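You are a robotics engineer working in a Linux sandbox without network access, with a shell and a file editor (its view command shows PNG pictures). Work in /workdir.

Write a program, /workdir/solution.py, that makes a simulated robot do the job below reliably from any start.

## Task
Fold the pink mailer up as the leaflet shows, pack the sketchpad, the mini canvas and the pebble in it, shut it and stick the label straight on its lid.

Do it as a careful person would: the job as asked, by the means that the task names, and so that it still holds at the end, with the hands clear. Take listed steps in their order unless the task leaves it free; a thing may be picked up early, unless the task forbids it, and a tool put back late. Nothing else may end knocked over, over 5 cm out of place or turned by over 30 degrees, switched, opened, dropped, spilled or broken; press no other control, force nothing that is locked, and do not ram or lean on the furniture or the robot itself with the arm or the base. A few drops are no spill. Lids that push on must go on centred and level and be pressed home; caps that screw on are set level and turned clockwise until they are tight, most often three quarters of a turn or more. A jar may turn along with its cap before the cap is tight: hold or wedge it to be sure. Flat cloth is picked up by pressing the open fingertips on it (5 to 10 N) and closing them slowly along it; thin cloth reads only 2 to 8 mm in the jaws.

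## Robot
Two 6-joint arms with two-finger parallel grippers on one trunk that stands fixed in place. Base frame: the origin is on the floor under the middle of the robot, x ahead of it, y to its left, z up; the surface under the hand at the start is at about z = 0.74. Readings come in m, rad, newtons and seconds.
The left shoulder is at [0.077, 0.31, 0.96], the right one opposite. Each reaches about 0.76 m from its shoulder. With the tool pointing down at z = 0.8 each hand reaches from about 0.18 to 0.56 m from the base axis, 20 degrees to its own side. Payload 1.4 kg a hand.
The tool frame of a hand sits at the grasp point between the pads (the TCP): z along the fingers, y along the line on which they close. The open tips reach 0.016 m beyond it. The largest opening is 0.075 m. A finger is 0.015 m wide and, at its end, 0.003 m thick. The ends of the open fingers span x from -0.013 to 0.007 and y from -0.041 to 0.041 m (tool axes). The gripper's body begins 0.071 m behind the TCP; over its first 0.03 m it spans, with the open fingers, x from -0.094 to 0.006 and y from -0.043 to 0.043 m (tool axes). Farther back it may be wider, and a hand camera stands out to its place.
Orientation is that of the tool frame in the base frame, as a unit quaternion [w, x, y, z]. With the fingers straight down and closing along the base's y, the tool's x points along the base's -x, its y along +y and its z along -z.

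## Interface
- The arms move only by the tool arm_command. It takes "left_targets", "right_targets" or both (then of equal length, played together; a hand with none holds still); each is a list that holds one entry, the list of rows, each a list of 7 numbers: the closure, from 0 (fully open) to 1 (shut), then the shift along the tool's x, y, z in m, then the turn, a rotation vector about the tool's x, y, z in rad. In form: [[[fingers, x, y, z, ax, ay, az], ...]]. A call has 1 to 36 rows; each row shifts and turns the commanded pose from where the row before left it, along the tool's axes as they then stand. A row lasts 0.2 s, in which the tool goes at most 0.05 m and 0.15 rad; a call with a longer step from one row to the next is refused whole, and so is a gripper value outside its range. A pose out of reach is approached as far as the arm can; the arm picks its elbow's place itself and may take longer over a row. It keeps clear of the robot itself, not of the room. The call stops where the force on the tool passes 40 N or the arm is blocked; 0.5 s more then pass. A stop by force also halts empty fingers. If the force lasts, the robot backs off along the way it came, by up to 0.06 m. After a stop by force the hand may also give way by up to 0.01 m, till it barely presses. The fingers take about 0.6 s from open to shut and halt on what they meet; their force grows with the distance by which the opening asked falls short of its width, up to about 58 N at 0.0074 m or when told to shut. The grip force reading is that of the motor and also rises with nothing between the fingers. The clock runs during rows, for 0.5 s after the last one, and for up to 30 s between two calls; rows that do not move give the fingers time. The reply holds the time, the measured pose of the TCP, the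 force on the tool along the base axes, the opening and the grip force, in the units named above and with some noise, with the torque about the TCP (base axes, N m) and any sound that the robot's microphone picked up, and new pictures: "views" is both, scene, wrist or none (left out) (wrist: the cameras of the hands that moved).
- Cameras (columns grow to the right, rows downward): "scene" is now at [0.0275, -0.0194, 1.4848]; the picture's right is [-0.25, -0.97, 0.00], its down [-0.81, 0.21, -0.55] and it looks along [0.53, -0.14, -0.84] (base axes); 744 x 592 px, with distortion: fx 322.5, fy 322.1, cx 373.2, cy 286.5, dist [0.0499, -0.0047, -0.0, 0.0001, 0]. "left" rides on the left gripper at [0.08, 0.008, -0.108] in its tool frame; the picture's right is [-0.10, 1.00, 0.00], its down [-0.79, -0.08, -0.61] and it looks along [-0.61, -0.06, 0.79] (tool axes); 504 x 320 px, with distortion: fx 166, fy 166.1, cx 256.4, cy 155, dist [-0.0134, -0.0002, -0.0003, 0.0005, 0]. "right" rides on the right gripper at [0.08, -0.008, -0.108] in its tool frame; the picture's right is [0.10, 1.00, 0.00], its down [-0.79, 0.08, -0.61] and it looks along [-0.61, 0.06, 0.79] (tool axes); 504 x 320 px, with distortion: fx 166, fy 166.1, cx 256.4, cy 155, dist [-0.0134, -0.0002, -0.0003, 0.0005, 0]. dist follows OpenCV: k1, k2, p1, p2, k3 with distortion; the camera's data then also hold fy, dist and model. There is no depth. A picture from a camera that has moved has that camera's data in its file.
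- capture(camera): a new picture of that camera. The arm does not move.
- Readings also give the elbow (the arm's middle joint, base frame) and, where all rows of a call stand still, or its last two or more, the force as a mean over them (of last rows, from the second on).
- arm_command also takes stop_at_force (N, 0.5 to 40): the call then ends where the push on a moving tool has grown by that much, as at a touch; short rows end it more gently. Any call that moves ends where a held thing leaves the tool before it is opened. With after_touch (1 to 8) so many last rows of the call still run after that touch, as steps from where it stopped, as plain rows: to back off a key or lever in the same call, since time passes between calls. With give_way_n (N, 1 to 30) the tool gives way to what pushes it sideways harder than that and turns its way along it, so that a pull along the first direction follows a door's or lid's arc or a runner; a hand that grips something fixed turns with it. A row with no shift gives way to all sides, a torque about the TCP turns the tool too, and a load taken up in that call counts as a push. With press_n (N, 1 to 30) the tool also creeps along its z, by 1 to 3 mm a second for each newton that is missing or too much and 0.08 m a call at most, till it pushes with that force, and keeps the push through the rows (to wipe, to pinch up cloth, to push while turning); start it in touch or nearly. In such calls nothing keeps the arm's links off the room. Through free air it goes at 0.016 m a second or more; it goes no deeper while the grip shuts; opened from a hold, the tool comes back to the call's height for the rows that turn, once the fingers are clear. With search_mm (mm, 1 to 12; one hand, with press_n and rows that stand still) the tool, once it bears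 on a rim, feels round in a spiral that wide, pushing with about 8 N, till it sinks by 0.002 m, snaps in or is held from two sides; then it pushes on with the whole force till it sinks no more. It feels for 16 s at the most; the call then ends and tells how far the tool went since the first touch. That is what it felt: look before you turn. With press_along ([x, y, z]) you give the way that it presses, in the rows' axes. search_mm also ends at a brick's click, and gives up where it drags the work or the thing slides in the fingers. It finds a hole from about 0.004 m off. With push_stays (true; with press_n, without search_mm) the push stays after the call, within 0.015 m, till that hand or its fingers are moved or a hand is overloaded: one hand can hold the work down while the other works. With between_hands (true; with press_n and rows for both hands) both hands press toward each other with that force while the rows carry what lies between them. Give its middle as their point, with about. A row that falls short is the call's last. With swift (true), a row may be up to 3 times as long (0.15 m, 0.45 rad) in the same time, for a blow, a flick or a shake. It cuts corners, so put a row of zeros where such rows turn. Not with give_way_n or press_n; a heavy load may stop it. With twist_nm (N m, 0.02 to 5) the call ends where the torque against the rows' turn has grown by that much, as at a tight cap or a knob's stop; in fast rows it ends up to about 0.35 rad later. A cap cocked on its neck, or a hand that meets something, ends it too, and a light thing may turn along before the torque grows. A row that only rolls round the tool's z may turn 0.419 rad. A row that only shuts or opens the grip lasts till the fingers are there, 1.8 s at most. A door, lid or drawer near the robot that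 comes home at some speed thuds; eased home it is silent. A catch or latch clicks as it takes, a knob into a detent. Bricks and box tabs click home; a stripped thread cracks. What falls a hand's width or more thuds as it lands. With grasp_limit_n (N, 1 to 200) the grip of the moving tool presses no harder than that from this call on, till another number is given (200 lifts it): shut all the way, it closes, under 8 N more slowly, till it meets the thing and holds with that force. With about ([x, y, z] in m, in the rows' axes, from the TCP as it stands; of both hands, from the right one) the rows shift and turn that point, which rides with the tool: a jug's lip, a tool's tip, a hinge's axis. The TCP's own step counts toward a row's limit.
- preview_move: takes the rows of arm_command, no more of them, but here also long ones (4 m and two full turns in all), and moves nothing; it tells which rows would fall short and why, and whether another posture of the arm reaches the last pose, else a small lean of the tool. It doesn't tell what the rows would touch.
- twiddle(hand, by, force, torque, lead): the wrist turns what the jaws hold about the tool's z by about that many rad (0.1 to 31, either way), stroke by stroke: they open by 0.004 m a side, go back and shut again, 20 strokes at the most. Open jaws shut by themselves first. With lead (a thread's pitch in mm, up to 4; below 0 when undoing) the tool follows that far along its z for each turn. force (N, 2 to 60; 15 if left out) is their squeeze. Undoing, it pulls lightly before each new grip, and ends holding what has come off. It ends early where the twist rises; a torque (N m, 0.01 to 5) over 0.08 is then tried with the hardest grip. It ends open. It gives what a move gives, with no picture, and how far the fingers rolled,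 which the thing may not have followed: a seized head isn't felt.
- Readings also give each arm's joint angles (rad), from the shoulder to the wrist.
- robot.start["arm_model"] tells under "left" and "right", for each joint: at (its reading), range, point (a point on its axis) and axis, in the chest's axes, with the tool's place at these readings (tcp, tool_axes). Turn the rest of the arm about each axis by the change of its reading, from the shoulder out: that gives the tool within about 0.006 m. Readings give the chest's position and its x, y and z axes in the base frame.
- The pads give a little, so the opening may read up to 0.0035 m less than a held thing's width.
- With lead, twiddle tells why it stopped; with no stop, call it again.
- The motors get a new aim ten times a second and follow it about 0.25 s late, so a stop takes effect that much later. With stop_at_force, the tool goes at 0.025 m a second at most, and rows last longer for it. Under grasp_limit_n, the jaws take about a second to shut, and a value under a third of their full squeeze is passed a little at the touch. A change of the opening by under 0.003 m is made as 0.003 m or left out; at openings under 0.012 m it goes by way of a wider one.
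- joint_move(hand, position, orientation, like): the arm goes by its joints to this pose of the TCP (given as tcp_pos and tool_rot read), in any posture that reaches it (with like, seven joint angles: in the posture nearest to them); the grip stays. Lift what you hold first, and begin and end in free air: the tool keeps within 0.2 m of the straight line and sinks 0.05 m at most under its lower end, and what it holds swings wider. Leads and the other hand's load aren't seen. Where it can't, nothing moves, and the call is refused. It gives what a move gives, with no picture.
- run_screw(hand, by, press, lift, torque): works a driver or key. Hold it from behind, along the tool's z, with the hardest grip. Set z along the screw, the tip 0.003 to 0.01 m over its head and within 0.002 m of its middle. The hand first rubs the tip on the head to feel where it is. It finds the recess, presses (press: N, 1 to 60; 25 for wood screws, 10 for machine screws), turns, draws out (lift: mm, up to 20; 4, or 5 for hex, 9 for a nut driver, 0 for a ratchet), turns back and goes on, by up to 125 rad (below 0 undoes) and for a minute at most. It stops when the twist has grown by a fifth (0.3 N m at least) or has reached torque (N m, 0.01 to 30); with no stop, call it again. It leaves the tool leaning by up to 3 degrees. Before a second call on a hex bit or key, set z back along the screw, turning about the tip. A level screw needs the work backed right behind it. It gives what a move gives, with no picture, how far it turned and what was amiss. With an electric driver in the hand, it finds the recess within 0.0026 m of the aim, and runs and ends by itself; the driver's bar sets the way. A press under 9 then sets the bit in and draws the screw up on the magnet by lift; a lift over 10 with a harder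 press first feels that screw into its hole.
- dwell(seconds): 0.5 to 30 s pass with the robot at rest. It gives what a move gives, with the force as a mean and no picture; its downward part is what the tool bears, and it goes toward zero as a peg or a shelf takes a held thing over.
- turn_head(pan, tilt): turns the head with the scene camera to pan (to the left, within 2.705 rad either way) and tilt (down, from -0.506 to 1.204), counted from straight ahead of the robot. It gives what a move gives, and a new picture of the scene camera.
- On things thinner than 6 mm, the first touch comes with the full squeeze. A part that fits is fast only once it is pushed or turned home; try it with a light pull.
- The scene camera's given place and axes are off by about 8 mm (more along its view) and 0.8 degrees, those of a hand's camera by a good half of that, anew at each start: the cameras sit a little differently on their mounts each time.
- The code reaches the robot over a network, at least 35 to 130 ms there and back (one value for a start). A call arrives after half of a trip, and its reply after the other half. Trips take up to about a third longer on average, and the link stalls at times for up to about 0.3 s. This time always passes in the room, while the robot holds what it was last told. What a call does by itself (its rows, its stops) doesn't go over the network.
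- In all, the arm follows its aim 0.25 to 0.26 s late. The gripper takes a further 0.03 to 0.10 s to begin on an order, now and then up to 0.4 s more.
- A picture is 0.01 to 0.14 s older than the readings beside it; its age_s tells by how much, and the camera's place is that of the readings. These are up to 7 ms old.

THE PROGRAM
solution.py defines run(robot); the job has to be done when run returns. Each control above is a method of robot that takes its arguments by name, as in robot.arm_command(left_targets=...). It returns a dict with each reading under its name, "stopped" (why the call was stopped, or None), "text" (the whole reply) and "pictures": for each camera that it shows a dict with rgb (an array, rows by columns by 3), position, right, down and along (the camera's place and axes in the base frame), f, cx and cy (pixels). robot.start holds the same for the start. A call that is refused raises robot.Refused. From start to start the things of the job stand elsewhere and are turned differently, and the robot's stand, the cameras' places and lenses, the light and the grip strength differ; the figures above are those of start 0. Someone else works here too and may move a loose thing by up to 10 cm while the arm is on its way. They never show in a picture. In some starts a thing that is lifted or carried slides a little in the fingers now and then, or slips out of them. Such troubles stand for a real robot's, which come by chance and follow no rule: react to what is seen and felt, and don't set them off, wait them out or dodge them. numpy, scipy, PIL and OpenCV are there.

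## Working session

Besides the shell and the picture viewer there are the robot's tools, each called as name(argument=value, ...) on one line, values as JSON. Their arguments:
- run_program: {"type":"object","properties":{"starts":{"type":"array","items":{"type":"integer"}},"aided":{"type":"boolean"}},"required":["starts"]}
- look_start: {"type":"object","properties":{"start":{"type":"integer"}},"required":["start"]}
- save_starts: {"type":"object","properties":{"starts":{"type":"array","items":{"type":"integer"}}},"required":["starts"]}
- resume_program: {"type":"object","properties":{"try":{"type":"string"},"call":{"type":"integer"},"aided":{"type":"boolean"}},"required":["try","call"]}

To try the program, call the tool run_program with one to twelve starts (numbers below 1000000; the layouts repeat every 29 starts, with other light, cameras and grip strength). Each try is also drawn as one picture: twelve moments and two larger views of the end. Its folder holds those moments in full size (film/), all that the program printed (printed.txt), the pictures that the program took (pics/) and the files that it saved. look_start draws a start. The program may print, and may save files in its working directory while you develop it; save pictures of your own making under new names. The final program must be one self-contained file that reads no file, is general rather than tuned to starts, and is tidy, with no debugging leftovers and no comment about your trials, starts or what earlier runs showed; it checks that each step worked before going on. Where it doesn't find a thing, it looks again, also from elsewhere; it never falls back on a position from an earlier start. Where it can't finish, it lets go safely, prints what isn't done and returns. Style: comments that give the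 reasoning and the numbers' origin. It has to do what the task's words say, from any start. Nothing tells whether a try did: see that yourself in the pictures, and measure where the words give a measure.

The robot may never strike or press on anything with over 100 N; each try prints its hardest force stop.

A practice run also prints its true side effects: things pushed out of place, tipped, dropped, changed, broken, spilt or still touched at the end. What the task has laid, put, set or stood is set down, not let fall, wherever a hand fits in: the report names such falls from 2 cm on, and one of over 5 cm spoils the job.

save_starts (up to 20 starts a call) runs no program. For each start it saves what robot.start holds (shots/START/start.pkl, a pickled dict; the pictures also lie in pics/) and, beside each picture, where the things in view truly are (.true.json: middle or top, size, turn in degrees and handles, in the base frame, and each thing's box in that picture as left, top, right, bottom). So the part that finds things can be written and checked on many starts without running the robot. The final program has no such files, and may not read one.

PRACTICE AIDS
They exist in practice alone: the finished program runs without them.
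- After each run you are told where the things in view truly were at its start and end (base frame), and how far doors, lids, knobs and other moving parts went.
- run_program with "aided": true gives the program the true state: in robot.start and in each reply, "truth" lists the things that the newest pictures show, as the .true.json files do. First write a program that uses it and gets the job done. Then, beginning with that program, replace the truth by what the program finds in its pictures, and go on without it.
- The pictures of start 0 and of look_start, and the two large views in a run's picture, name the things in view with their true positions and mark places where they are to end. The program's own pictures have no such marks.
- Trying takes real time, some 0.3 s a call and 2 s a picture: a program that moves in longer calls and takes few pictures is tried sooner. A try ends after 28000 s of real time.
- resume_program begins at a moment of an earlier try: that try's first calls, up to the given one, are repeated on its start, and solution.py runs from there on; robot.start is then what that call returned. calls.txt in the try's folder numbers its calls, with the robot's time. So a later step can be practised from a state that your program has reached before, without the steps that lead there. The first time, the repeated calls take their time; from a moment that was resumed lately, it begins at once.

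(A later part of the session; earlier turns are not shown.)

```bash
cd /workdir; cat src/motion.py
```

```text
# --------------------------------------------------------------------------------------------------------- waypoints

class Trouble(Exception):
    """A step can't be done, or hasn't gone as it should."""


OPEN = .075
HARD = 200                                   # the grasp limit that lifts the limit
TIP = np.array([.001, 0, .016])              # between the fingers' ends, in the tool's frame
FRONT = (0, -1, 0)


def downward(force):
    return 0, 0, -force


class Way:
    """A waypoint: the pose of the hand's point `at`, the opening asked of the jaws and the force wanted there."""

    def __init__(self, tip, at, grip, push=(0, 0, 0), speed=.2, turn=.65, wait=0):
        self.tip, self.at, self.grip, self.push = tip, np.asarray(at, float), grip, np.asarray(push, float)
        self.speed, self.turn, self.wait = speed, turn, wait

    @property
    def tcp(self):
        return self.tip @ pose(p=-self.at)


def way_to(tcp, grip, **pace):
    return Way(tcp @ pose(p=TIP), TIP, grip, **pace)


def way(frame, tip, camera, lean=(0, 0), finger=None, gap=OPEN, grip=None, push=(0, 0, 0), back=0, **pace):
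    """The waypoint for fingers that point down at tip, with everything given in the frame's axes.

    The camera is on the side that `camera` names and the hand leans by so many degrees towards X and Y. tip is the end
    of the finger on the side that `finger` names, or else the middle between the two, `back` up from their ends. The
    jaws are `gap` apart, though they may be told to go to `grip`.
    """
    R = rot([0, math.radians(lean[0]), 0]) @ rot([-math.radians(lean[1]), 0, 0]) @ axes(-UP, camera)
    side = 0 if finger is None else np.sign(R[:, 1] @ finger)
    return Way(frame @ pose(R, tip), TIP + [0, side * gap / 2, -back], gap if grip is None else grip,
               frame[:3, :3] @ np.asarray(push, float), **pace)


def pair(frame, a, b, camera, lean, share=0, grip=None, push=(0, 0, 0), **pace):
    """The waypoint with one fingertip at a and the other at b; the push acts at that share of the way from a to b."""
    a, b = np.asarray(a, float), np.asarray(b, float)
    gap, line = length(b - a), unit(b - a)
    z = cross(line, camera)
    R = axes(-np.sign(z[2]) * z, cross(z, line))
    R = R @ rot([0, -math.radians(np.dot(lean, unit(R[:2, 0]))), 0])
    return Way(frame @ pose(R, a + share * (b - a)), TIP + [0, (share - .5) * gap * np.sign(R[:, 1] @ line), 0],
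               gap if grip is None else grip, frame[:3, :3] @ np.asarray(push, float), **pace)


# ----------------------------------------------------------------------------------------------------------- one arm

# The joints are springs with friction: their stiffness (N m / rad) and how far (rad) each trails a slow command. A force
# is made by commanding as far beyond the touch as the springs need for it, which the noisy force reading can't upset.
STIFFNESS = np.array([80., 80., 80., 10., 10., 10.])
DEAD_BAND = np.array([.004, .011, .009, .005, .007, .006])

# Balls that stand for the arm: three on the forearm, one on a motor that juts from the wrist, two on the wrist, and these
# in the tool's frame for the gripper, its camera and its fingers. Against the trunk's shelf they have radii of their own.
HAND_BALLS = np.array([[-.044, 0, -.125], [-.044, 0, -.085], [.08, 0, -.108], [-.022, 0, -.04], [-.003, 0, 0]])
RADII = np.array([.06, .05, .04, .034, .063, .047, .047, .05, .025, .03, .006])
APART = RADII + [0, 0, 0, 0, -.006, .008, .012, .012, 0, 0, 0]      # the controller keeps the hands' bodies farther apart
SHELF, SHELF_RADII = np.array([[-1, -.461, 0], [.201, .461, .86]]), np.array([.063, .047, .047, .009, -.002, .018, -.01])
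# The corners of the gripper's body and of the camera, which reach the table first when the hand leans.
CORNERS = np.array(list(itertools.product((-.094, .006), (-.043, .043), (-.071, -.101)))
                   + list(itertools.product((.06, .1), (-.025, .025), (-.09, -.125))))


def hand_gap(tcp, opening, points):
    """How far the nearest of the points is from the fingers, the gripper's body and the camera, or a little less.

    A finger is straight on the camera's side, slopes at 45 degrees on the other, and thickens outwards.
    """
    P = (points - tcp[:3, 3]) @ tcp[:3, :3]
    P = P[(P * P).sum(axis=1) < .25 ** 2]
    x, y, up = P[:, 0], abs(P[:, 1]), TIP[2] - P[:, 2]
    beyond = y - opening / 2
    finger = np.max([x - .0065, (-.004 - up - x) / 1.41, -up, up - .087, -beyond,
                     beyond - np.interp(up, (0, .02, .045), (.003, .006, .015))], axis=0)
    body = np.max([x - .006, -.094 - x, y - .045, .087 - up, up - .19], axis=0)
    camera = np.max([-x, x - .1, y - .025, .106 - up, up - .141], axis=0)
    return np.min([finger, body, camera], initial=.1)


def ball_gap(centres, radii, points):
    return (np.sqrt(cdist(centres, points, 'sqeuclidean').min(axis=1, initial=1)) - radii).min()


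class Arm:
    """One arm. Poses are where the hand really is, as far as pictures have shown; only `told` is in the motors' terms."""

    def __init__(self, side, start):
        self.side, self.s = side, 1 if side == 'right' else -1
        self.offsets, self.rest = np.zeros(6), np.eye(4)
        self.read(start)
        self.rebase(self.opening)
        self.mount, self.mount_errors = inv(self.told) @ View(start['pictures'][side]).pose, []
        self.hold, self.let_go = None, None  # how it holds the mailer, and how to let go of it
        self.load, self.put_back = 0, None   # the radius of what it carries, and how to be rid of that

    def read(self, reply):
        self.q = np.delete(reply[self.side + '_joint angles'], 2)
        self.opening = reply[self.side + '_opening']

    def pose_at(self, q):
        return linkage(self.s, q + self.offsets).tool @ self.rest

    def solve(self, tcp):
        return joints(self.s, tcp @ inv(self.rest)) - self.offsets

    @property
    def tcp(self):
        return self.pose_at(self.q)

    @property
    def lag(self):
        """From the last waypoint to where its point of the hand has come to rest."""
        return apply(self.tcp, self.aim.at) - self.aim.tip[:3, 3]

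    def rebase(self, grip):
        """Goes on from where the hand stands, as the controller does after a stop, give or take some millimetres."""
        self.told, self.grip, self.exact = linkage(self.s, self.q).tool, grip, False
        self.aim, self.q_aim, self.lead = way_to(self.tcp, grip), self.q, np.zeros(6)

    def correct(self, change):
        """Takes in what a picture has told: six offsets of the joints, then a shift and a turn of the hand."""
        self.offsets, self.rest = self.offsets + change[:6], self.rest @ nudge(change[6:])
        self.aim.tip = self.pose_at(self.q_aim) @ pose(p=self.aim.at)

    def balls(self, q):
        tool, (_, _, elbow, wrist, centre, _), hinges = linkage(self.s, q)
        return np.vstack([elbow, (2 * elbow + wrist) / 3, (elbow + 2 * wrist) / 3, centre - .058 * self.s * hinges[4], wrist, centre,
                          apply(tool, HAND_BALLS)])

    def give(self, q, at, push):
        """How far the joints yield when the hand's point `at` pushes with that force, and which share of it they can make.

        The controller takes the arm for blocked when its command is some 0.135 m or 0.35 rad ahead.
        """
        if not push.any():
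            return 0, 1
        links = linkage(self.s, q)
        J = jacobian(links, apply(links.tool, at))
        change = push @ J[:3] / STIFFNESS
        share = 1 / max(1, length(J[:3] @ change) / .115, length(J[3:] @ change) / .31)
        return share * change, share

    def plan(self, ways):
        """Cuts the waypoints up into rows. Returns these, as (opening, pose to tell), and the state after them."""
        rows, q, told, A, grip = [], self.q_aim, self.told, self.aim, self.aim.grip
        lead = np.clip(self.lead + 2 * (q - self.q), -DEAD_BAND, DEAD_BAND)
        for B in ways:
            count = max(min(steps(T, B.tip, .2 * B.speed, .2 * B.turn) for T in (A.tip, A.tcp @ pose(p=B.at))),
                        math.ceil(abs(B.grip - A.grip) / .03), math.ceil(length(B.push - A.push) / 8))
            if B.push.any() and not A.push.any():
                # The touch may come late, and at over 0.045 m/s it would be a knock; 4 N take 9 mm of the command.
                count = max(count, math.ceil(length(B.push) / 4 + (B.tip - A.tip)[:3, 3] @ unit(B.push) / .009))
            for u in np.arange(1, count + 1) / count:
                at, before = A.at + u * (B.at - A.at), q
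                q = self.solve(between(A.tip, B.tip, u) @ pose(p=-at))
                lead = np.clip(lead + 3 * (q - before), -DEAD_BAND, DEAD_BAND)
                beyond = q + lead + self.give(q, at, A.push + u * (B.push - A.push))[0]
                goal = linkage(self.s, np.clip(beyond, RANGES[:, 0] + .01, RANGES[:, 1] - .01)).tool
                # The jaws don't make changes of under 3 mm truly, so small ones are saved up.
                wanted = A.grip + u * (B.grip - A.grip)
                if u == 1 or min(abs(wanted - grip), abs(wanted - B.grip)) >= .004:
                    grip = wanted
                parts = steps(told, goal, .048, .145)
                rows += [(grip, between(told, goal, (k + 1) / parts)) for k in range(parts)]
                told = goal
            rows += rows[-1:] * B.wait
            A = B
        return rows, (A, q, lead)

    def row(self, grip, goal):
        step = inv(self.told) @ goal
        self.grip, self.told = grip, goal
        return [float(np.clip(1 - grip / OPEN, 0, 1)), *step[:3, 3].tolist(), *rotvec(step[:3, :3]).tolist()]

    def resume(self, rows):
        """The rest of a move that was stopped, led in from where the hand has been left."""
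        (grip, goal), self.told, self.exact = rows[0], linkage(self.s, self.q).tool, False
        count = steps(self.told, goal, .03, .12)
        return [(grip, between(self.told, goal, (k + 1) / count)) for k in range(count)] + rows[1:]


# ----------------------------------------------------------------------------------------------------------- the rig

class Rig:
    """The robot and what is known of its surroundings. It carries moves out or, while rehearsing, only weighs them."""

    def __init__(self, robot):
        self.robot, self.heard, self.labelled = robot, '', False
        self.arms = self.left, self.right = Arm('left', robot.start), Arm('right', robot.start)
        self.box, self.desk = Mailer((.45, -.15, -90)), Desk()      # somewhere ahead, till it has been found
        self.doubt, self.head_error = np.diag(DOUBT ** 2), np.eye(4)
        self.rehearsing, self.ease, self.floor, self.slack, self.why = False, 1, 0, 0, ''

    def other(self, arm):
        return self.left if arm is self.right else self.right

    def call(self, control, **arguments):
        try:
            reply = getattr(self.robot, control)(**arguments)
        except self.robot.Refused as refusal:
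            for arm in self.arms:
                arm.rebase(arm.grip)
            raise Trouble(f'refused: {refusal}') from None
        self.heard += ''.join(re.findall(r'heard:.*', reply['text']))
        for arm in self.arms:
            if arm.side + '_opening' in reply:
                arm.read(reply)
        return reply

    # Rehearsing

    def need(self, room, least, plenty, why):
        """Notes how much room a rehearsed move has for something: an ease of 0 at the least, of 1 where it has plenty."""
        ease = (room - least) / (plenty - least) + self.slack
        if self.rehearsing and ease < self.ease:
            self.ease, self.why = ease, why
            if ease <= self.floor:
                raise Trouble('no room: ' + why)

    def ease_of(self, step, *arguments, floor=0):
        """Goes through a step without moving. Returns its least ease, or 0 as soon as that is no more than floor."""
        saved = [(part, dict(vars(part))) for part in (self, self.box, self.desk, *self.arms)]
        self.rehearsing, self.ease, self.floor = True, 1, floor
        try:
            step(self, *arguments)
            return self.ease
        except Trouble:
            return 0
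        finally:
            why = self.why
            for part, state in saved:
                vars(part).update(state)
            self.why = why

    def choose(self, step, options, costs=None):
        """The arguments for which the step has most ease; a cost of 1 halves that. Without costs, earlier ones are cheaper."""
        options = list(options)
        weights = .5 ** (np.linspace(0, 1, len(options)) if costs is None else np.asarray(costs))
        least, most = (self.floor, self.ease) if self.rehearsing else (0, 1)
        best, merit = None, 0
        for k in np.argsort(-weights, kind='stable'):
            if merit >= most * weights[k]:
                break
            ease = self.ease_of(step, *options[k], floor=max(least, merit / weights[k]))
            if ease > 0:
                best, merit = options[k], min(ease, most) * weights[k]
        if best is None and not (self.rehearsing or self.slack):
            # Rather than give up, it uses up the safety margins.
            self.slack = .35
            try:
                return self.choose(step, options, costs)
            finally:
                self.slack = 0
        if best is None:
            raise Trouble(f'no room to {step.__name__.replace("_", " ")}: {self.why}')
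        trace_choice(self, step, best)  #dev
        return best

    def do(self, step, options, costs=None):
        return step(self, *self.choose(step, options, costs))

    def trunk_gap(self, balls):
        outside = np.maximum(0, np.maximum(SHELF[0] - balls[4:], balls[4:] - SHELF[1]))
        return (np.linalg.norm(outside, axis=1) - SHELF_RADII).min()

    def arms_gap(self, arm, balls):
        other = self.other(arm)
        return (cdist(balls, other.balls(other.q_aim)) - APART[:, None] - APART).min()

    def weigh(self, arm, w):
        """Rehearses one waypoint. The hand's way round the card is part of each step; the forearm's is checked here."""
        tcp = w.tcp
        q = arm.solve(tcp)
        change, share = arm.give(q, w.at, w.push)
        beyond = q + change
        self.need(share, .55, .75, 'the push is too weak')
        # A nearly straight elbow and a wrist near its singular poses follow their commands badly.
        self.need((UPPER_ARM + FOREARM) * (1 - math.cos((min(q[2], beyond[2]) - STRAIGHT_ELBOW) / 2)), .003, .025, 'out of reach')
        self.need(min((np.minimum(q, beyond) - RANGES[:, 0]).min(), (RANGES[:, 1] - np.maximum(q, beyond)).min()), .04, .16, 'a joint ends')
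        self.need(min(q[4], math.pi - q[4]), .25, .4, 'the wrist is singular')
        balls = arm.balls(beyond)
        self.need(self.trunk_gap(balls), .008, .025, 'the trunk')
        self.need(self.arms_gap(arm, balls), .003, .022, 'the other arm')
        self.need(apply(tcp, CORNERS)[:, 2].min() - TABLE, .005, .013, 'the table')
        things, balls = self.desk.points, arm.balls(q + arm.offsets)
        gap = max(w.grip, 2 * abs(w.at[1]))
        self.need(min(hand_gap(tcp, gap, things), ball_gap(balls[:6], RADII[:6], things)), -.002, .018, 'other things')
        self.need(ball_gap(balls[1:5], RADII[1:5] - .015, self.box.points()), 0, .015, 'the mailer')
        arm.q_aim, arm.aim = q, w

    # Moving

    def move(self, arm, *ways, squeeze=None):
        """Takes a hand through waypoints, in straight lines. squeeze is the grasp limit from now on."""
        if self.rehearsing:
            for w in ways:
                self.weigh(arm, w)
            return
        rows, state = arm.plan(ways)
        queues = {arm: rows}
        while queues:
            count = min(36, max(map(len, queues.values())))
            arguments = {'grasp_limit_n': squeeze} if squeeze and len(queues) == 1 else {}
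            for a, rows in queues.items():
                arguments[a.side + '_targets'] = [[a.row(*row) for row in (rows + rows[-1:] * count)[:count]]]
            reply = self.call('arm_command', **arguments)
            slip = re.search(r'row (\d+).*left the tool', reply['stopped'] or '')
            if slip and not arm.load:
                # Card that slides from between the pads ends a call as a lost grip does, and both hands stop pushing.
                queues = {a: a.resume(queues.get(a, [])[int(slip[1]):] or [(a.grip, a.told)]) for a in self.arms}
            elif reply['stopped'] or 'out of reach' in reply['text']:
                for a in self.arms if reply['stopped'] else queues:
                    a.rebase(a.grip)
                trace(self, arm, reply)  #dev
                raise Trouble(reply['stopped'] or 'out of reach')
            else:
                queues = {a: rows[count:] for a, rows in queues.items() if rows[count:]}
        arm.aim, arm.q_aim, arm.lead = state
        trace(self, arm, reply)  #dev

    def trimmed(self, arm, w):
        """The waypoint, moved against the error with which the hand has reached its last one."""
        if not self.rehearsing:
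            w.tip[:3, 3] -= arm.lag
        return w

    def clasp(self, arm, opening, squeeze=HARD):
        """Moves the jaws alone; such a row lasts till they are there."""
        if not self.rehearsing:
            reply = self.call('arm_command', grasp_limit_n=squeeze, **{arm.side + '_targets': [[arm.row(opening, arm.told)]]})
            trace(self, arm, reply)  #dev
        arm.aim = Way(arm.aim.tip, arm.aim.at, opening, arm.aim.push)

    def free_room(self, arm, q, opening, points):
        """The least gap between the arm and anything at all, for moves through the air."""
        tcp, balls = arm.pose_at(q), arm.balls(q)
        tip = apply(tcp, TIP)
        return min(hand_gap(tcp, opening, points), ball_gap(balls[:6], RADII[:6] - .01, points),
                   ball_gap([tip], arm.load, points) if arm.load else 1, self.trunk_gap(balls), self.arms_gap(arm, balls),
                   apply(tcp, CORNERS)[:, 2].min() - TABLE, tip[2] - opening / 2 * abs(tcp[2, 1]) - TABLE)

    def route(self, arm, goal, opening):
        """Joint angles that lead to the goal through the air: straight, or by way of higher poses at either end."""
        points = np.vstack([self.desk.points, self.box.points()])
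        ends = [(arm.pose_at(q), self.free_room(arm, q, opening, points)) for q in (arm.q_aim, goal)]

        def sound(q):
            return (q > RANGES[:, 0] + .03).all() and (q < RANGES[:, 1] - .03).all() and .2 < q[4] < 2.95

        def above(q, tcp):
            shifts = [h * way_out for h in (.04, .09, .16) for way_out in (UP, -tcp[:3, 2])]
            return [tuple(p) for p in [q] + [arm.solve(pose(p=d) @ tcp) for d in shifts] if p is q or sound(p)]

        def line(a, b, step=.035):
            # Each joint counts with its lever to the farthest part of the hand.
            return np.linspace(a, b, 2 + int(abs(np.subtract(b, a)) @ [.5, .5, .4, .25, .2, .1] / step))

        @functools.lru_cache(maxsize=None)
        def spare(a, b):
            # 3 cm are wanted, since the arm cuts corners, but near the ends no more than these have themselves.
            least = 1
            for q in line(a, b):
                p = arm.pose_at(q)[:3, 3]
                wanted = min(.03, *(gap + .3 * length(p - tcp[:3, 3]) for tcp, gap in ends)) - .004
                least = min(least, self.free_room(arm, q, opening, points) - wanted)
            return least

        # Between the two ends, the hand may also pass a pose that is drawn in and up.
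        highs = [(), *((((arm.q_aim[0] + goal[0]) / 2, lift, 1.4, 1.2, 1.57, (arm.q_aim[5] + goal[5]) / 2),) for lift in (.3, 0))]
        routes = [(tuple(arm.q_aim), a, *high, b, tuple(goal))
                  for a in above(arm.q_aim, ends[0][0]) for b in above(goal, ends[1][0]) for high in highs]
        routes.sort(key=lambda route: sum(len(line(a, b)) for a, b in zip(route, route[1:]) if a != b))
        best, most = None, -np.inf
        for route in routes:
            least = 0
            for leg in sorted(zip(route, route[1:]), key=lambda leg: len(line(*leg))):
                least = min(least, spare(*leg)) if least > most else least
            if least > most:
                best, most = route, least
            if most >= 0:
                break
        trace_route(self, arm, best, most)  #dev
        return [line(a, b, .06)[1:] for a, b in zip(best, best[1:]) if a != b]

    def travel(self, arm, w):
        if self.rehearsing:
            return self.weigh(arm, w)
        opening = arm.opening if arm.load else w.grip
        legs = self.route(arm, arm.solve(w.tcp), max(arm.opening, opening))
        ways = [way_to(arm.pose_at(q), arm.aim.grip if leg is legs[0] and len(legs) > 1 else w.grip, speed=.22, turn=.7)
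                for leg in legs for q in leg]
        self.move(arm, *ways[:-1], Way(w.tip, w.at, w.grip, speed=.1, turn=.4), squeeze=None if arm.load else HARD)
        if not arm.exact:
            # Rows only add to the commanded pose. A joint move sets it outright, which settles what a stop left open.
            x, y, z, scalar = Rotation.from_matrix(arm.told[:3, :3]).as_quat()
            self.call('joint_move', hand=arm.side, position=arm.told[:3, 3].tolist(), orientation=[scalar, x, y, z],
                      like=np.insert(arm.q_aim, 2, 0).tolist())
            arm.exact = True

    def park(self, arm):
        """Takes an arm aside, clear of the work and of the head camera's view."""
        w = way(np.eye(4), [.23, -arm.s * .49, .97], (-1, 0, 0), gap=OPEN, grip=arm.aim.grip)
        if length(arm.aim.tip[:3, 3] - w.tip[:3, 3]) > .03:
            if self.rehearsing:
                arm.q_aim, arm.aim = arm.solve(w.tcp), w
            else:
                self.travel(arm, w)

    def jump(self, arm, w):
        """Brings a hand to a waypoint through the air, after the other one has made way, unless that one is at work."""
        other = self.other(arm)
        self.release(arm)
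        if not (other.let_go or other.load):
            self.park(other)
        self.travel(arm, w)

    def release(self, *arms):
        for arm in arms:
            let_go, arm.let_go, arm.hold = arm.let_go, None, None
            if let_go:
                let_go()
```

```bash
cd /workdir; ls -d runs/049* runs/043* runs/042*; grep -n -A22 "^raised" runs/049_start7/log.txt | cut -c1-140 | head -60; echo; tail -12 runs/043_start7/log.txt | cut -c1-150; cat src/place.py | head -60; cat src/model.py
```

```text
runs/042_start7
runs/043_start7
runs/049_start7
22:raised FW=90 LBE=90 LFE=90 LIW=13 LOW=90 LWT=51 RBE=87 RFE=92 RIW=19 RLW=-1 ROW=42 RWT=1 m=[403 -124 741]/-127.0/0
23- .20 l [-133 -18 68] e [-2 0 -4] [-0 0 0] F [-0 0 -0] g40.1/0  
24-rest FW=90 LBE=80 LFE=85 LIW=14 LOW=42 LWT=51 RBE=87 RFE=92 RIW=19 RLW=-1 ROW=42 RWT=1 m=[403 -124 741]/-127.0/0
25- .22 l [-59 -24 77] e [16 -5 1] [-0 -3 -2] F [-2 2 0] g40.3/0  
26-seventy FW=90 LBE=89 LFE=89 LIW=19 LOW=85 LWT=64 RBE=87 RFE=92 RIW=19 RLW=-1 ROW=42 RWT=1 m=[403 -124 741]/-127.0/0
27- .24 l [-53 -23 72] e [5 -3 0] [-0 -1 -1] F [-4 1 2] g36.5/1  
28-up FW=90 LBE=90 LFE=90 LIW=19 LOW=90 LWT=68 RBE=87 RFE=92 RIW=19 RLW=-1 ROW=42 RWT=1 m=[403 -124 741]/-127.0/0
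29- .26 l [-49 -21 33] e [3 -1 2] [-0 -1 -0] F [0 -1 3] g36.3/1  
30-over FW=89 LBE=90 LFE=90 LIW=54 LOW=90 LWT=90 RBE=87 RFE=92 RIW=19 RLW=-1 ROW=42 RWT=1 m=[403 -124 741]/-127.0/0
31- .28 l [-83 -17 28] e [3 3 12] [1 -2 1] F [0 1 5] g8.6/56  
32-shut FW=89 LBE=90 LFE=90 LIW=104 LOW=90 LWT=77 RBE=88 RFE=92 RIW=19 RLW=-1 ROW=42 RWT=1 m=[404 -124 741]/-127.0/0
33- .30 l [-79 -21 16] e [0 -1 0] [-0 -1 1] F [-1 -1 2] g19.6/0  
34- .31 l [-81 -23 80] e [-1 -3 -5] [-1 0 -0] F [-0 1 0] g0.0/43  heard: click, click
35-home LBE=90 LFE=90 LIW=92 LOW=90 LWT=88 RBE=88 RFE=92 RIW=19 RLW=-1 ROW=42 RWT=1 m=[404 -124 741]/-127.0/0
36-MARK rolled 220
37- .33 r [105 -3 162] e [0 0 1] [0 0 -0] F [1 -1 -1] g61.2/0  
38- .34 r [298 95 186] e [-0 -1 -4] [-1 -0 0] F [-0 0 -1] g61.2/0  
39-left done BW=86 FW=89 LBE=90 LFE=90 LIW=92 LOW=90 LWT=88 RBE=82 RFE=85 TF=-1 m=[403 -124 741]/-127.0/0
40-MARK left 223
41-hold_side ['left', -1, -0.012, -25, (0.42, -0.15, -90)]
42- .36 l [-82 -19 100] e [1 -3 -10] [-1 0 -0] F [-0 -1 -1] g0.0/43  
43- .37 l [-82 -18 39] e [0 -1 -1] [-0 -1 0] F [-1 -0 3] g8.7/56  
44- .38 l [-79 -28 37] e [5 -6 -3] [-2 -2 0] F [-2 -1 6] g8.9/56  
--
66:raised LBE=90 LFE=90 LIW=93 LOW=90 LWT=87 RBE=90 RFE=90 RIW=16 ROW=90 RWT=36 m=[431 -137 741]/-90.0/0
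67- .58 r [141 -17 70] e [1 0 -2] [-0 -0 -0] F [0 -1 -1] g39.7/0  
68-rest FW=88 LBE=90 LFE=90 LIW=93 LOW=90 LWT=87 RBE=83 RFE=84 RIW=16 ROW=47 RWT=36 m=[431 -137 741]/-90.0/0
69- .60 r [74 -22 79] e [-10 -5 4] [-1 3 1] F [1 1 0] g39.7/0  
70-seventy LBE=90 LFE=90 LIW=93 LOW=90 LWT=87 RBE=89 RFE=89 RIW=20 ROW=89 RWT=45 m=[431 -137 741]/-90.0/0
71- .62 r [65 -23 75] e [-1 -5 3] [-1 1 0] F [6 -1 3] g35.9/1  
72-up LBE=90 LFE=90 LIW=93 LOW=90 LWT=87 RBE=90 RFE=90 RIW=25 ROW=90 RWT=53 m=[431 -137 741]/-90.0/0
73- .64 r [60 -20 31] e [0 -2 -1] [-0 0 0] F [-1 -1 2] g35.9/1  
74-over BW=86 FW=88 LBE=90 LFE=90 LIW=93 LOW=90 LWT=87 RBE=90 RFE=90 RIW=45 ROW=90 RWT=99 m=[431 -137 741]/-90.0/0
75- .66 r [94 -18 25] e [-0 0 9] [-0 1 -0] F [-0 -2 8] g8.6/56  
76-shut FW=88 LBE=90 LFE=90 LIW=93 LOW=90 LWT=87 RBE=90 RFE=90 RIW=109 ROW=90 RWT=71 m=[431 -137 741]/-90.0/0
77- .68 r [89 -19 15] e [1 -1 -1] [-0 -0 -0] F [1 -0 0] g20.5/0  
78- .69 r [88 -18 85] e [-1 -0 -0] [-0 0 0] F [0 -0 -1] g0.0/38  heard: click, click
79-home FW=88 LBE=90 LFE=90 LIW=93 LOW=90 LWT=87 RBE=90 RFE=90 RIW=86 RLW=-1 ROW=90 RWT=93 m=[431 -137 741]/-90.0/0
80- .71 l [-86 -20 120] e [2 -0 -0] [-1 -1 -0] F [1 2 -1] g35.2/0  
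81- .72 r [90 -46 161] e [-0 2 2] [0 -0 0] F [1 0 -1] g30.0/0  
82- .73 l [-555 -139 189] e [-2 2 -1] [-0 0 0] F [-0 2 1] g35.2/0  
83- .74 r [286 -128 190] e [0 -1 -0] [-0 -1 -0] F [0 -0 0] g30.0/0  
84-box FW=89 RBE=90 RFE=90 RIW=87 RLW=-1 ROW=90 RWT=93 TF=-1 m=[432 -136 741]/-91.0/0
85-MARK box 263
86-MARK end 263
87-real 200

 .1 l [-81 -25 25] e [3 -9 10] [-2 -1 0] F [-0 -3 12] g9.1/10  
light FW=91 LBE=90 LFE=90 LIW=108 LOW=90 LWT=72 RBE=89 RFE=90 RIW=19 RLW=-1 ROW=42 RWT=1 m=[406 -124 741]/-128.0/0
 .3 l [-82 -23 23] e [2 -7 8] [-1 -1 0] F [-1 -3 6] g9.5/4  
lighter FW=91 LBE=90 LFE=90 LIW=107 LOW=90 LWT=73 RBE=89 RFE=90 RIW=19 RLW=-1 ROW=42 RWT=1 m=[406 -124 741]/-128.0/0
 .5 l [-80 -15 86] e [1 1 1] [0 -0 0] F [-0 1 -0] g19.4/0  
 .6 l [-81 -18 69] e [0 -1 0] [-0 -0 -0] F [-0 -1 12] g0.0/39  heard: click, click
10 LBE=90 LFE=90 LIW=96 LLW=-1 LOW=90 LWT=83 RBE=90 RFE=90 RIW=19 RLW=-1 ROW=42 RWT=1 m=[406 -124 741]/-128.0/0
 .8 l [-80 -22 63] e [1 -6 -6] [-2 -0 -0] F [1 1 20] g0.0/38  
22 LBE=90 LFE=90 LIW=90 LLW=-1 LOW=90 LWT=91 RBE=90 RFE=90 RIW=19 RLW=-1 ROW=42 RWT=1 m=[406 -124 741]/-128.0/0
 .10 l [-83 -19 94] e [-2 -3 -6] [-1 0 -0] F [0 -1 -1] g0.0/39  
off LBE=90 LFE=90 LIW=90 LLW=-1 LOW=90 LWT=91 RBE=90 RFE=90 RIW=19 RLW=-1 ROW=42 RWT=1 m=[406 -124 741]/-128.0/0
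real 50


# ------------------------------------------------------------------------------------- holding and moving the mailer

PITCHES = (0, -8, 8, -16, 16, -24, -32)      # a hand's lean towards the lid, the likelier ones first


def withdraw(G, arm, gap, back):
    """Takes the push off, opens the jaws to that gap and draws the hand back along its fingers."""
    tcp = arm.aim.tcp
    G.move(arm, way_to(tcp, arm.aim.grip), way_to(tcp, gap), way_to(tcp @ pose(p=-back * UP), gap), squeeze=HARD)


def press(G, arm, force):
    G.move(arm, Way(arm.aim.tip, arm.aim.at, arm.aim.grip, downward(force)))


def on_wall(t, wall, y, z):
    """Y and Z of an ear's point that is y from its wall and z up it, when that wall is raised by so many degrees."""
    return t * (.059 + z * cos(wall) - y * sin(wall)), CARD / 2 + z * sin(wall) + y * cos(wall)


def on_ear(box, s, t, wall, pitch, up=0, opened=False, **pace):
    """The waypoint for a grip on an ear's middle. Open jaws straddle the ear where it leans at rest."""
    Y, Z = on_wall(t, wall, .036, .036)
    X = .0905 + opened * cos(box.angle[ear(t, s)]) * np.interp(wall, (0, 90), (.046, .034))
    return way(box.frame, [s * X, Y + up * sin(pitch), Z + up * cos(pitch)], FRONT, (0, pitch),
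               gap=opened * np.interp(wall, (0, 90), (.05, .032)), **pace)


def confirm_grip(G, arm, what, least=.0006, most=.005):
    if not G.rehearsing and not least < arm.opening < most and not FAKE:
        raise Trouble(what + ' is not in the jaws')


def at_side(box, s, Y, pitch):
    """Makes waypoints for work on a side wall.

    The fingertips are at p and q, each given as (inwards from the wall's crease, up); the push slopes down from inwards.
    """
    def W(p, q, force=0, slope=90, **pace):
        a, b = ([s * (.0931 - inwards), Y, Z] for inwards, Z in (p, q))
        return pair(box.frame, a, b, FRONT, (0, pitch), push=force * np.array([-s * cos(slope), 0, -sin(slope)]), **pace)
    return W


def weigh_place(G, frame, least=.004):
    """Rehearses the mailer itself at a place: clear of other things, and with no more than a corner of its base off the table."""
    points = G.box.points(frame)
    G.need(cKDTree(G.desk.points).query(points, distance_upper_bound=.05)[0].min(), least, .025, 'the card meets things')
    G.need(min(map(G.desk.margin, apply(frame, spread_over(OUTLINES[0], 1)))), -.03, .015, "the table's edge")


def slide(G, arm, place):
    """Slides the mailer, which the hand holds, to a new place. The pads hold it rigidly, so it follows the hand."""
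    hand, goal = inv(G.box.frame) @ arm.aim.tip, on_table(*place)
    count = steps(arm.aim.tip, goal @ hand, .04, .2)
    tips = [between(arm.aim.tip, goal @ hand, (k + 1) / count) for k in range(count)]
    if G.rehearsing:
        for tip in tips:


# -------------------------------------------------------------------------------------------------------- the mailer

TABLE = .74
CARD = .003
WALL = {-1: 'front', 1: 'back'}


def ear(t, s):
    return WALL[t] + ' ear', s


def panels():
    """The flat blank in mm, as measured in close pictures of it.

    name: (parent, a point of the crease, the way the panel extends from it, its cut edges as chains of points)
    The base has an angle too: the lid's weight rocks it up about its back crease when the back wall is part way up.
    """
    def mirrored(chain):
        return [(-x, y) for x, y in chain[::-1]]

    def corners(*points):
        return [[p] for p in points]

    front = [(90, -122)] + [(10 * cos(a), -122 + 10 * sin(a)) for a in (0, 30, 60)]
    tuck = [(77.5, 236.6)] + [(57.5 + 20 * cos(a), 275 + 20 * sin(a)) for a in (0, 22.5, 45, 67.5, 90)]
    blank = {'base': (None, (0, 59), (0, -1), corners((93.1, -59), (93.1, 59), (-93.1, 59), (-93.1, -59))),
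             'front': ('base', (0, -59), (0, -1), [[(90, -59)], front + [(0, -112)] + mirrored(front), [(-90, -59)]]),
             'back': ('base', (0, 59), (0, 1), corners((90, 59), (90, 121.5), (-90, 121.5), (-90, 59))),
             'lid': ('back', (0, 121.5), (0, 1), corners((82, 121.5), (82, 236.6), (-82, 236.6), (-82, 121.5))),
             'tuck': ('lid', (0, 236.6), (0, 1), [tuck + mirrored(tuck)])}
    back_ear = [(90, 61), (145.7, 61), (145.7, 104), (122, 120), (90, 120)]
    wing = [(82, 125), (100, 133), (117, 146), (130, 160), (137, 174), (137, 212), (82, 230)]
    for s in (-1, 1):
        for name, parent, x, chains in [
                ('front ear', 'front', 90, [[(x, -y) for x, y in back_ear]]),
                ('back ear', 'back', 90, [back_ear]),
                ('outer', 'base', 93.1, [[(93.1, -60.5), (156.3, -60.5)], [(156.3, 60.5), (93.1, 60.5)]]),
                ('top', ('outer', s), 156.3, corners((156.3, -60.5), (163.1, -56), (163.1, 56), (156.3, 60.5))),
                ('inner', ('top', s), 163.1, [[(163.1, -56), (225.2, -54), (225.2, 54), (163.1, 56)]]),
                ('wing', 'lid', 82, [wing])]:
            blank[name, s] = parent, (s * x, 0), (s, 0), [[(s * px, py) for px, py in chain] for chain in chains]
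    return blank


PANELS = panels()
NAMES = list(PANELS)
OUTLINES = [np.vstack(chains) / 1000 for *_, chains in PANELS.values()]
SLOTS = [[(s * x, t * y) for x, y in ((85, 20), (85, 44), (88.5, 44), (88.5, 20), (85, 20))]
         for s in (-1, 1) for t in (-1, 1)]


def inside(points, outline):
    """Which of the points lie within the polygon (by counting crossings)."""
    a, b = outline, np.roll(outline, 1, axis=0)
    x, y = points[:, :1], points[:, 1:2]
    passes = (a[:, 1] > y) != (b[:, 1] > y)
    return (passes & (x < a[:, 0] + (y - a[:, 1]) * (b[:, 0] - a[:, 0]) / (b[:, 1] - a[:, 1] + 1e-12))).sum(1) % 2 == 1


def around(outline, step):
    """Points along a polygon, at most a step apart."""
    return np.vstack([np.linspace(a, b, 1 + int(length(b - a) / step), endpoint=False)
                      for a, b in zip(outline, np.roll(outline, -1, axis=0))])


def spread_over(outline, step):
    """Points on a polygon's rim and within it, with z = 0."""
    lines = [np.arange(low + step, high - step / 2, step) for low, high in zip(outline.min(axis=0), outline.max(axis=0))]
    grid = np.dstack(np.meshgrid(*lines)).reshape(-1, 2)
    return np.pad(np.vstack([around(outline, step), grid[inside(grid, outline)]]), ((0, 0), (0, 1)))


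def rectangle(width, depth):
    return np.array([(1, 1), (-1, 1), (-1, -1), (1, -1)]) * [width / 2, depth / 2]


SURFACES = [spread_over(outline, .018) for outline in OUTLINES]


def panel_poses(angles):
    """The pose of each panel's middle plane in the mailer's frame, for the creases' angles in the order of NAMES."""
    poses = {}
    for (name, (parent, point, outward, _)), angle in zip(PANELS.items(), angles):
        R = rot(math.radians(angle) * np.array([outward[1], -outward[0], 0.]))
        p = np.array([*point, 0]) / 1000
        poses[name] = poses.get(parent, pose(p=[0, 0, CARD / 2])) @ pose(R, p - R @ p)
    return np.array(list(poses.values()))


def card_points(angles):
    return np.vstack([apply(T, points) for T, points in zip(panel_poses(angles), SURFACES)])


def on_table(x, y, yaw):
    return pose(spin(yaw), [x, y, TABLE])


def place_of(T):
    return np.array([T[0, 3], T[1, 3], heading_of(T)])


def rest_after(bend):
    """Where a crease springs back to: it is elastic up to 23 degrees and keeps two thirds of what goes beyond."""
    return max(0, .68 * (bend - 23))


class Mailer:
    """What is known of the mailer: its place (x, y, heading of its X) and the angles of its creases."""

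    def __init__(self, place):
        self.place, self.angle, self.locked = np.array(place, float), dict.fromkeys(NAMES, 0.), ()
        self.loose, self.guesses = {}, [{}]

    @property
    def frame(self):
        return on_table(*self.place)

    def bend(self, angles):
        self.angle = {**self.angle, **angles}

    def expect(self, loose, *guesses):
        """Notes which angles the coming move puts in doubt, and how it may leave them: as it should, or otherwise."""
        self.loose, self.guesses = loose, [*guesses, {name: self.angle[name] for name in loose}]

    def points(self, frame=None):
        return apply(self.frame if frame is None else frame, card_points(tuple(self.angle.values())))
```

View /workdir/runs/069_start5/look195.jpg

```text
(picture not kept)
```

```bash
cd /workdir; cat src/main.py mk.py; cat exp.py | head -40; sed -n 60,200p src/place.py
```

```text
# ----------------------------------------------------------------------------------------------------------- the job

def next_step(G):
    """The first thing that the state of the job still calls for: (what it is, how often it may be tried, the step).

    The places wished for are those at which both arms reach that step best.
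    """
    box = G.box
    if -1 not in box.locked:
        if flat_jobs(box):
            return 'creasing the blank', 16, crease_blank
        if not hooked(box, -1):
            return 'raising the left flap', 4, lambda G: arrange(G, (.42, -.15, -85), hook_left)
        if not creased(box, -1):
            return 'creasing the left flap', 4, lambda G: arrange(G, (.42, -.15, -90), lambda G: crease_side(G, -1, G.arms))
        if box.angle['front'] < 28:
            return 'raising the front wall', 5, lambda G: arrange(G, (.425, -.14, -80), raise_front)
        return 'locking the left side', 5, lambda G: arrange(G, (.4, -.12, -130), lock_left)
    if 1 not in box.locked:
        return 'locking the right side', 6, lambda G: with_holder(G, -1, (.42, -.15, -90), lock_right, (-25, -32))
    for name in GOODS:
        if name in G.desk.things:
            return 'packing the ' + name, 8, lambda G: pack_goods(G, name)
    if box.angle['lid'] < 80:
        if box.angle['tuck'] < 30:
            return 'folding the tuck flap', 4, lambda G: with_holder(G, 1, (.44, -.18, -80), tuck_in)
        for s, wish in ((-1, (.375, -.08, -90)), (1, (.385, -.1, -103))):
            if box.angle['wing', s] < 85:
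                return 'folding the wings', 8, lambda G: with_holder(G, -s, wish, lambda G: wing_in(G, s))
        return 'shutting the lid', 4, shut_for_label
    if 'label' in G.desk.things:
        return 'laying the label', 4, lambda G: label_box(G, label_grips(G))
    if not G.labelled:
        return 'pressing the label on', 3, press_label
    return None


def let_go(G):
    """Takes both hands off whatever they hold or touch."""
    for arm in G.arms:
        try:
            if arm.load and holds_goods(G, arm):
                arm.rebase(0)
                G.move(arm, way_to(pose(p=.05 * UP) @ arm.tcp, 0))
                arm.put_back()
            elif arm.let_go:
                G.release(arm)
            elif apply(arm.tcp, TIP)[2] < TABLE + .17:
                arm.rebase(arm.grip)
                withdraw(G, arm, min(OPEN, arm.opening + .02), .05)
        except Trouble as trouble:
            print('  letting go:', trouble)
        arm.load = 0
    G.desk.heed()


def regroup(G):
    """After trouble: lets go, and finds out anew where the mailer is and how it has been left."""
    let_go(G)
    box = G.box
    if not box.locked and box.angle['front'] > 12:
        # Walls that no hand holds any more have fallen back, and the blank may have rocked onto its lid.
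        front = min(box.angle['front'], 42)
        box.expect({**dict.fromkeys(NAMES[5:], 5), **box.loose, 'front': 8, 'back': 8, 'base': 5},
                   *[{**guess, 'front': front, 'back': back, 'base': base}
                     for back, base in ((40, 0), (35, 35), (20, 20), (0, 0)) for guess in box.guesses])
    box.bend(box.guesses[0])
    find_mailer(G, 60)
    x, y, _ = box.place
    G.do(overview, [(G.right, x - dx, y - dy, lean) for dy in (.12, .2) for dx in (.05, .1) for lean in (-20, 0)])
    check(G, G.right)


def run(robot):
    G, tries, lost = Rig(robot), collections.Counter(), survey
    G, tries, lost = begin(G, tries, lost)  #dev
    while True:
        what, allowed, step = ('looking round', 12, lost) if lost else next_step(G) or (None, 0, None)
        G.mark(what, tries, lost)  #dev
        if step is None:
            for arm in G.arms:
                G.park(arm)
            return print('done')
        tries[what] += 1
        if tries[what] > allowed:
            let_go(G)
            return print('not done: stuck at', what)
        G.heard = ''
        try:
            step(G)
            lost = None
        except Trouble as trouble:
            print(f'{what}: {trouble}')
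            lost = lost or regroup
#!/usr/bin/env python3
"""mk.py [final] [from=RUN_startS:CALL] [stop=words] [say=0] [exp]"""
import sys,glob,pickle,base64,re,os,py_compile
os.chdir('/workdir'); opt=dict(a.split('=',1) if '=' in a else (a,1) for a in sys.argv[1:])
src=''.join(open('src/%s.py'%f).read() for f in 'kin model motion sight desk place fold pack shut label main'.split() if os.path.exists('src/%s.py'%f))
if 'final' in opt:
    src=''.join(l for l in src.splitlines(True) if not l.rstrip().endswith('#dev')).replace(' and not FAKE','').replace(' or FAKE','')
else:
    if 'exp' in opt: src+=open('exp.py').read()
    src+=open('src/dev.py').read()
    if 'stop' in opt: src+='STOP_AT=%r\n'%opt['stop']
    if 'lost' in opt: src+='LOST_MAX=%s\n'%opt['lost']
    if opt.get('say')=='0': src+='SAY=False\n'
    if 'from' in opt:
        r,n=opt['from'].split(':'); run=glob.glob('runs/%s*'%r)[0]; f=open(run+'/marks.pkl','rb'); got=None
        while True:
            try: m=pickle.load(f)
            except EOFError: break
            if m['n']==int(n): got=m
        src+='import base64\nSTATE=pickle.loads(base64.b64decode(%r))\n'%base64.b64encode(pickle.dumps(got)).decode()
        print('resume',run[5:],'call',got['n'],got['name'])
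open('solution.py','w').write(src); py_compile.compile('solution.py',doraise=True); print('built',len(src.splitlines()))
@guarded
def run(robot):
    G=begin(robot); L,R=G.arms; G.quiet=True; G.robot.label=1
    def lay(G,flip,tilt):
        F=G.box.frame@pose(rot([0,0,math.radians(flip-6)]),[.02,0,.066])
        W=lambda up,gap=0,back=0,**k: at_label(F,(.018,-.03),65,tilt,-1,gap,back,up,**k)
        G.jump(L,W(.1)); G.move(L,W(.055,wait=1)); G.say('hover','left','scene')
        if not G.rehearsing and not G.robot.fake:
            t=G.robot.tr['label']; M=G.robot.mailer(); e=apply(M,[.02,0,0])-t['centre']; d=0
            print('err',f3(e),d,t); F[:2,3]+=e[:2]; F[:3,:3]=rot([0,0,math.radians(d)])@F[:3,:3]
        G.move(L,W(.055,wait=1)); G.say('hover','left','scene')
        G.move(L,W(.025,speed=.04)); G.say('25','left','scene')
        G.move(L,W(.008,speed=.04)); G.say('8','left','scene')
        P=lambda X,Y,up,**k: way(G.box.frame,[X,Y,.066+up],(1,0,0),(25,0),gap=0,**k)
        sy=cos(flip)
        G.jump(R,P(.03,.015*sy,.1)); G.move(R,P(.03,.015*sy,.04,wait=1)); G.say('over','right')
        G.move(R,P(.03,.015*sy,.012),P(.03,.015*sy,0,speed=.03),P(.03,.015*sy,0,push=DOWNWARD(8))); G.say('pressed','left','right')
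        G.clasp(L,.012); G.say('opened','left')
        G.move(L,W(.012,.012,.04,speed=.03)); G.say('drawn','left','right')
        G.move(L,W(.06,.012,.07)); G.move(R,P(.03,.015*sy,.005),P(.03,.015*sy,.07)); G.say('free','right','scene'); G.mark('laid')
    G.first(lay,[(f,t) for t in (20,25) for f in (205,215,225)])
        for tip in tips:
            G.box.place = place_of(tip @ inv(hand))
            weigh_place(G, G.box.frame)
            G.move(arm, Way(tip, arm.aim.at, arm.aim.grip))
    else:
        press(G, arm, 0)
        before = inv(arm.tcp) @ G.box.frame
        G.move(arm, Way(tips[-1], arm.aim.at, arm.aim.grip, speed=.09, turn=.35))
        G.box.place = place_of(arm.tcp @ before)
        G.doubt[30:, 30:] += np.diag([.004, .004, 2]) ** 2
    G.box.place[2] = place[2] + wrap(G.box.place[2] - place[2])


def drag(G, arm, s, t, pitch, place):
    """Moves the blank by an ear that stands."""
    box, loose = G.box, {ear(t, s): 6, WALL[t]: 3}

    def W(*height_and_jaws, **pace):
        return on_ear(box, s, t, box.angle[WALL[t]] - t * box.angle['base'], pitch, *height_and_jaws, **pace)

    G.jump(arm, W(.06, True, wait=1))
    look(G, arm, .006, loose)
    G.move(arm, W(.03, True), W(0, True, speed=.08), W(wait=1))
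    confirm_grip(G, arm, 'the ear')
    slide(G, arm, place)
    G.move(arm, W(0, True), W(.06, True, wait=1))
    look(G, arm, .006, loose)


def on_side(box, s, pitch, Z, gap, **pace):
    """The waypoint astride a locked side wall, which is 9.8 mm thick, near its front, out of the lid's way."""
    return at_side(box, s, -.022, pitch)([.0034 + gap / 2, Z], [.0034 - gap / 2, Z], share=.5, **pace)


def side_release(G, arm, s, pitch):
    W = functools.partial(on_side, G.box, s, pitch)
    return lambda: G.move(arm, W(.04, .0098, grip=0), W(.04, .03), W(.12, .035))


def hold_side(G, arm, s, pitch):
    W = functools.partial(on_side, G.box, s, pitch)
    if arm.hold == (s, pitch):
        return
    G.release(G.other(arm))
    G.jump(arm, W(.11, .045, wait=1))
    look(G, arm, .008, {'lid': 3, ('wing', s): 3})
    card = G.box.points()
    G.need(hand_gap(W(.04, .02).tcp, .02, card[card[:, 2] > TABLE + .08]), -.003, .006, 'the lid')
    G.move(arm, W(.08, .035), W(.04, .035, speed=.1), W(.04, .0098, grip=0, wait=2))
    confirm_grip(G, arm, 'the side wall', .004, .016)
    arm.hold, arm.let_go = (s, pitch), side_release(G, arm, s, pitch)


def carry(G, arm, s, pitch, place):
    hold_side(G, arm, s, pitch)
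    slide(G, arm, place)
    G.release(arm)


def remoteness(place, other):
    """How far apart two places of the mailer are; 5 cm count as much as 25 degrees."""
    return length((np.asarray(place) - other) / (.05, .05, 25))


def transfer(G, goal):
    """Brings the mailer to a place, in stages if one grip doesn't reach all the way."""
    for _ in range(3):
        here = G.box.place
        if remoteness(here, goal) < .4:
            return
        if G.box.locked:
            step, grips = carry, [(G.arms[s > 0], s, pitch) for pitch in (-30, -22, -38, -44) for s in G.box.locked]
        else:
            step, grips = drag, [(arm, s, t, pitch) for pitch in (-8, -20, 5) for t in (1, -1) for s in (1, -1)
                                 for arm in G.arms[::-1] if G.box.angle[ear(t, s)] > 55 and (t > 0 or G.box.angle['base'] < 5)]
        stages = [here + np.multiply(share, goal - here) for share in (1, (1, 1, .4), (.4, .4, 1), .5, (1, 0, .5), (0, 1, .5))]
        G.do(step, [(*grip, stage) for stage in stages for grip in grips],
             [2 * (stage is not stages[0]) + .3 * remoteness(stage, goal) + .7 * k / len(grips)
              for stage in stages for k in range(len(grips))])
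    G.need(1 - remoteness(G.box.place, goal), 0, .5, 'the mailer can not be brought there')


def places_near(G, wish):
    """Places for the mailer and their costs, which grow with the distance from the wish; staying put saves a move."""
    places = [wish + np.array(d) for d in itertools.product((-.06, -.04, -.02, 0, .02, .04), np.arange(-.24, .07, .03),
                                                            np.arange(-45, 46, 9))]
    return [G.box.place] + places, np.array([.35 * remoteness(G.box.place, wish) - .4]
                                            + [.35 * remoteness(place, wish) for place in places])


def make_room(G, wish, work):
    """Brings the mailer to the place nearest to the wish that gives room for some work."""
    def work_at(G, place):
        G.box.place = place
        work(G)

    def bring_there(G, place):
        if place is not G.box.place:
            weigh_place(G, on_table(*place))
        G.need(G.ease_of(work_at, place, floor=G.floor), 0, 1, G.why)
        transfer(G, place)

    places, costs = places_near(G, wish)
    transfer(G, *G.choose(bring_there, [(place,) for place in places], costs))


def arrange(G, wish, work):
    make_room(G, wish, work)
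    work(G)


def with_holder(G, s, wish, work, pitches=(-35, -42, -28)):
    """The same for work during which the other hand holds the side s; that hand also brings the box there."""
    arm = G.arms[s > 0]

    def hold_there(G, pitch, place):
        hold_side(G, arm, s, pitch)
        if remoteness(place, G.box.place) > .2:
            slide(G, arm, place)
        press(G, arm, 8)
        work(G)

    def hold_it(G):
        G.do(hold_there, [(pitch, G.box.place) for pitch in pitches])

    places, costs = places_near(G, wish)
    try:
        best = G.choose(hold_there, [(pitch, place) for pitch in pitches for place in places],
                        np.concatenate([costs + .25 * k for k in range(len(pitches))]))
    except Trouble:
        return arrange(G, wish, hold_it)
    hold_there(G, *best)
```

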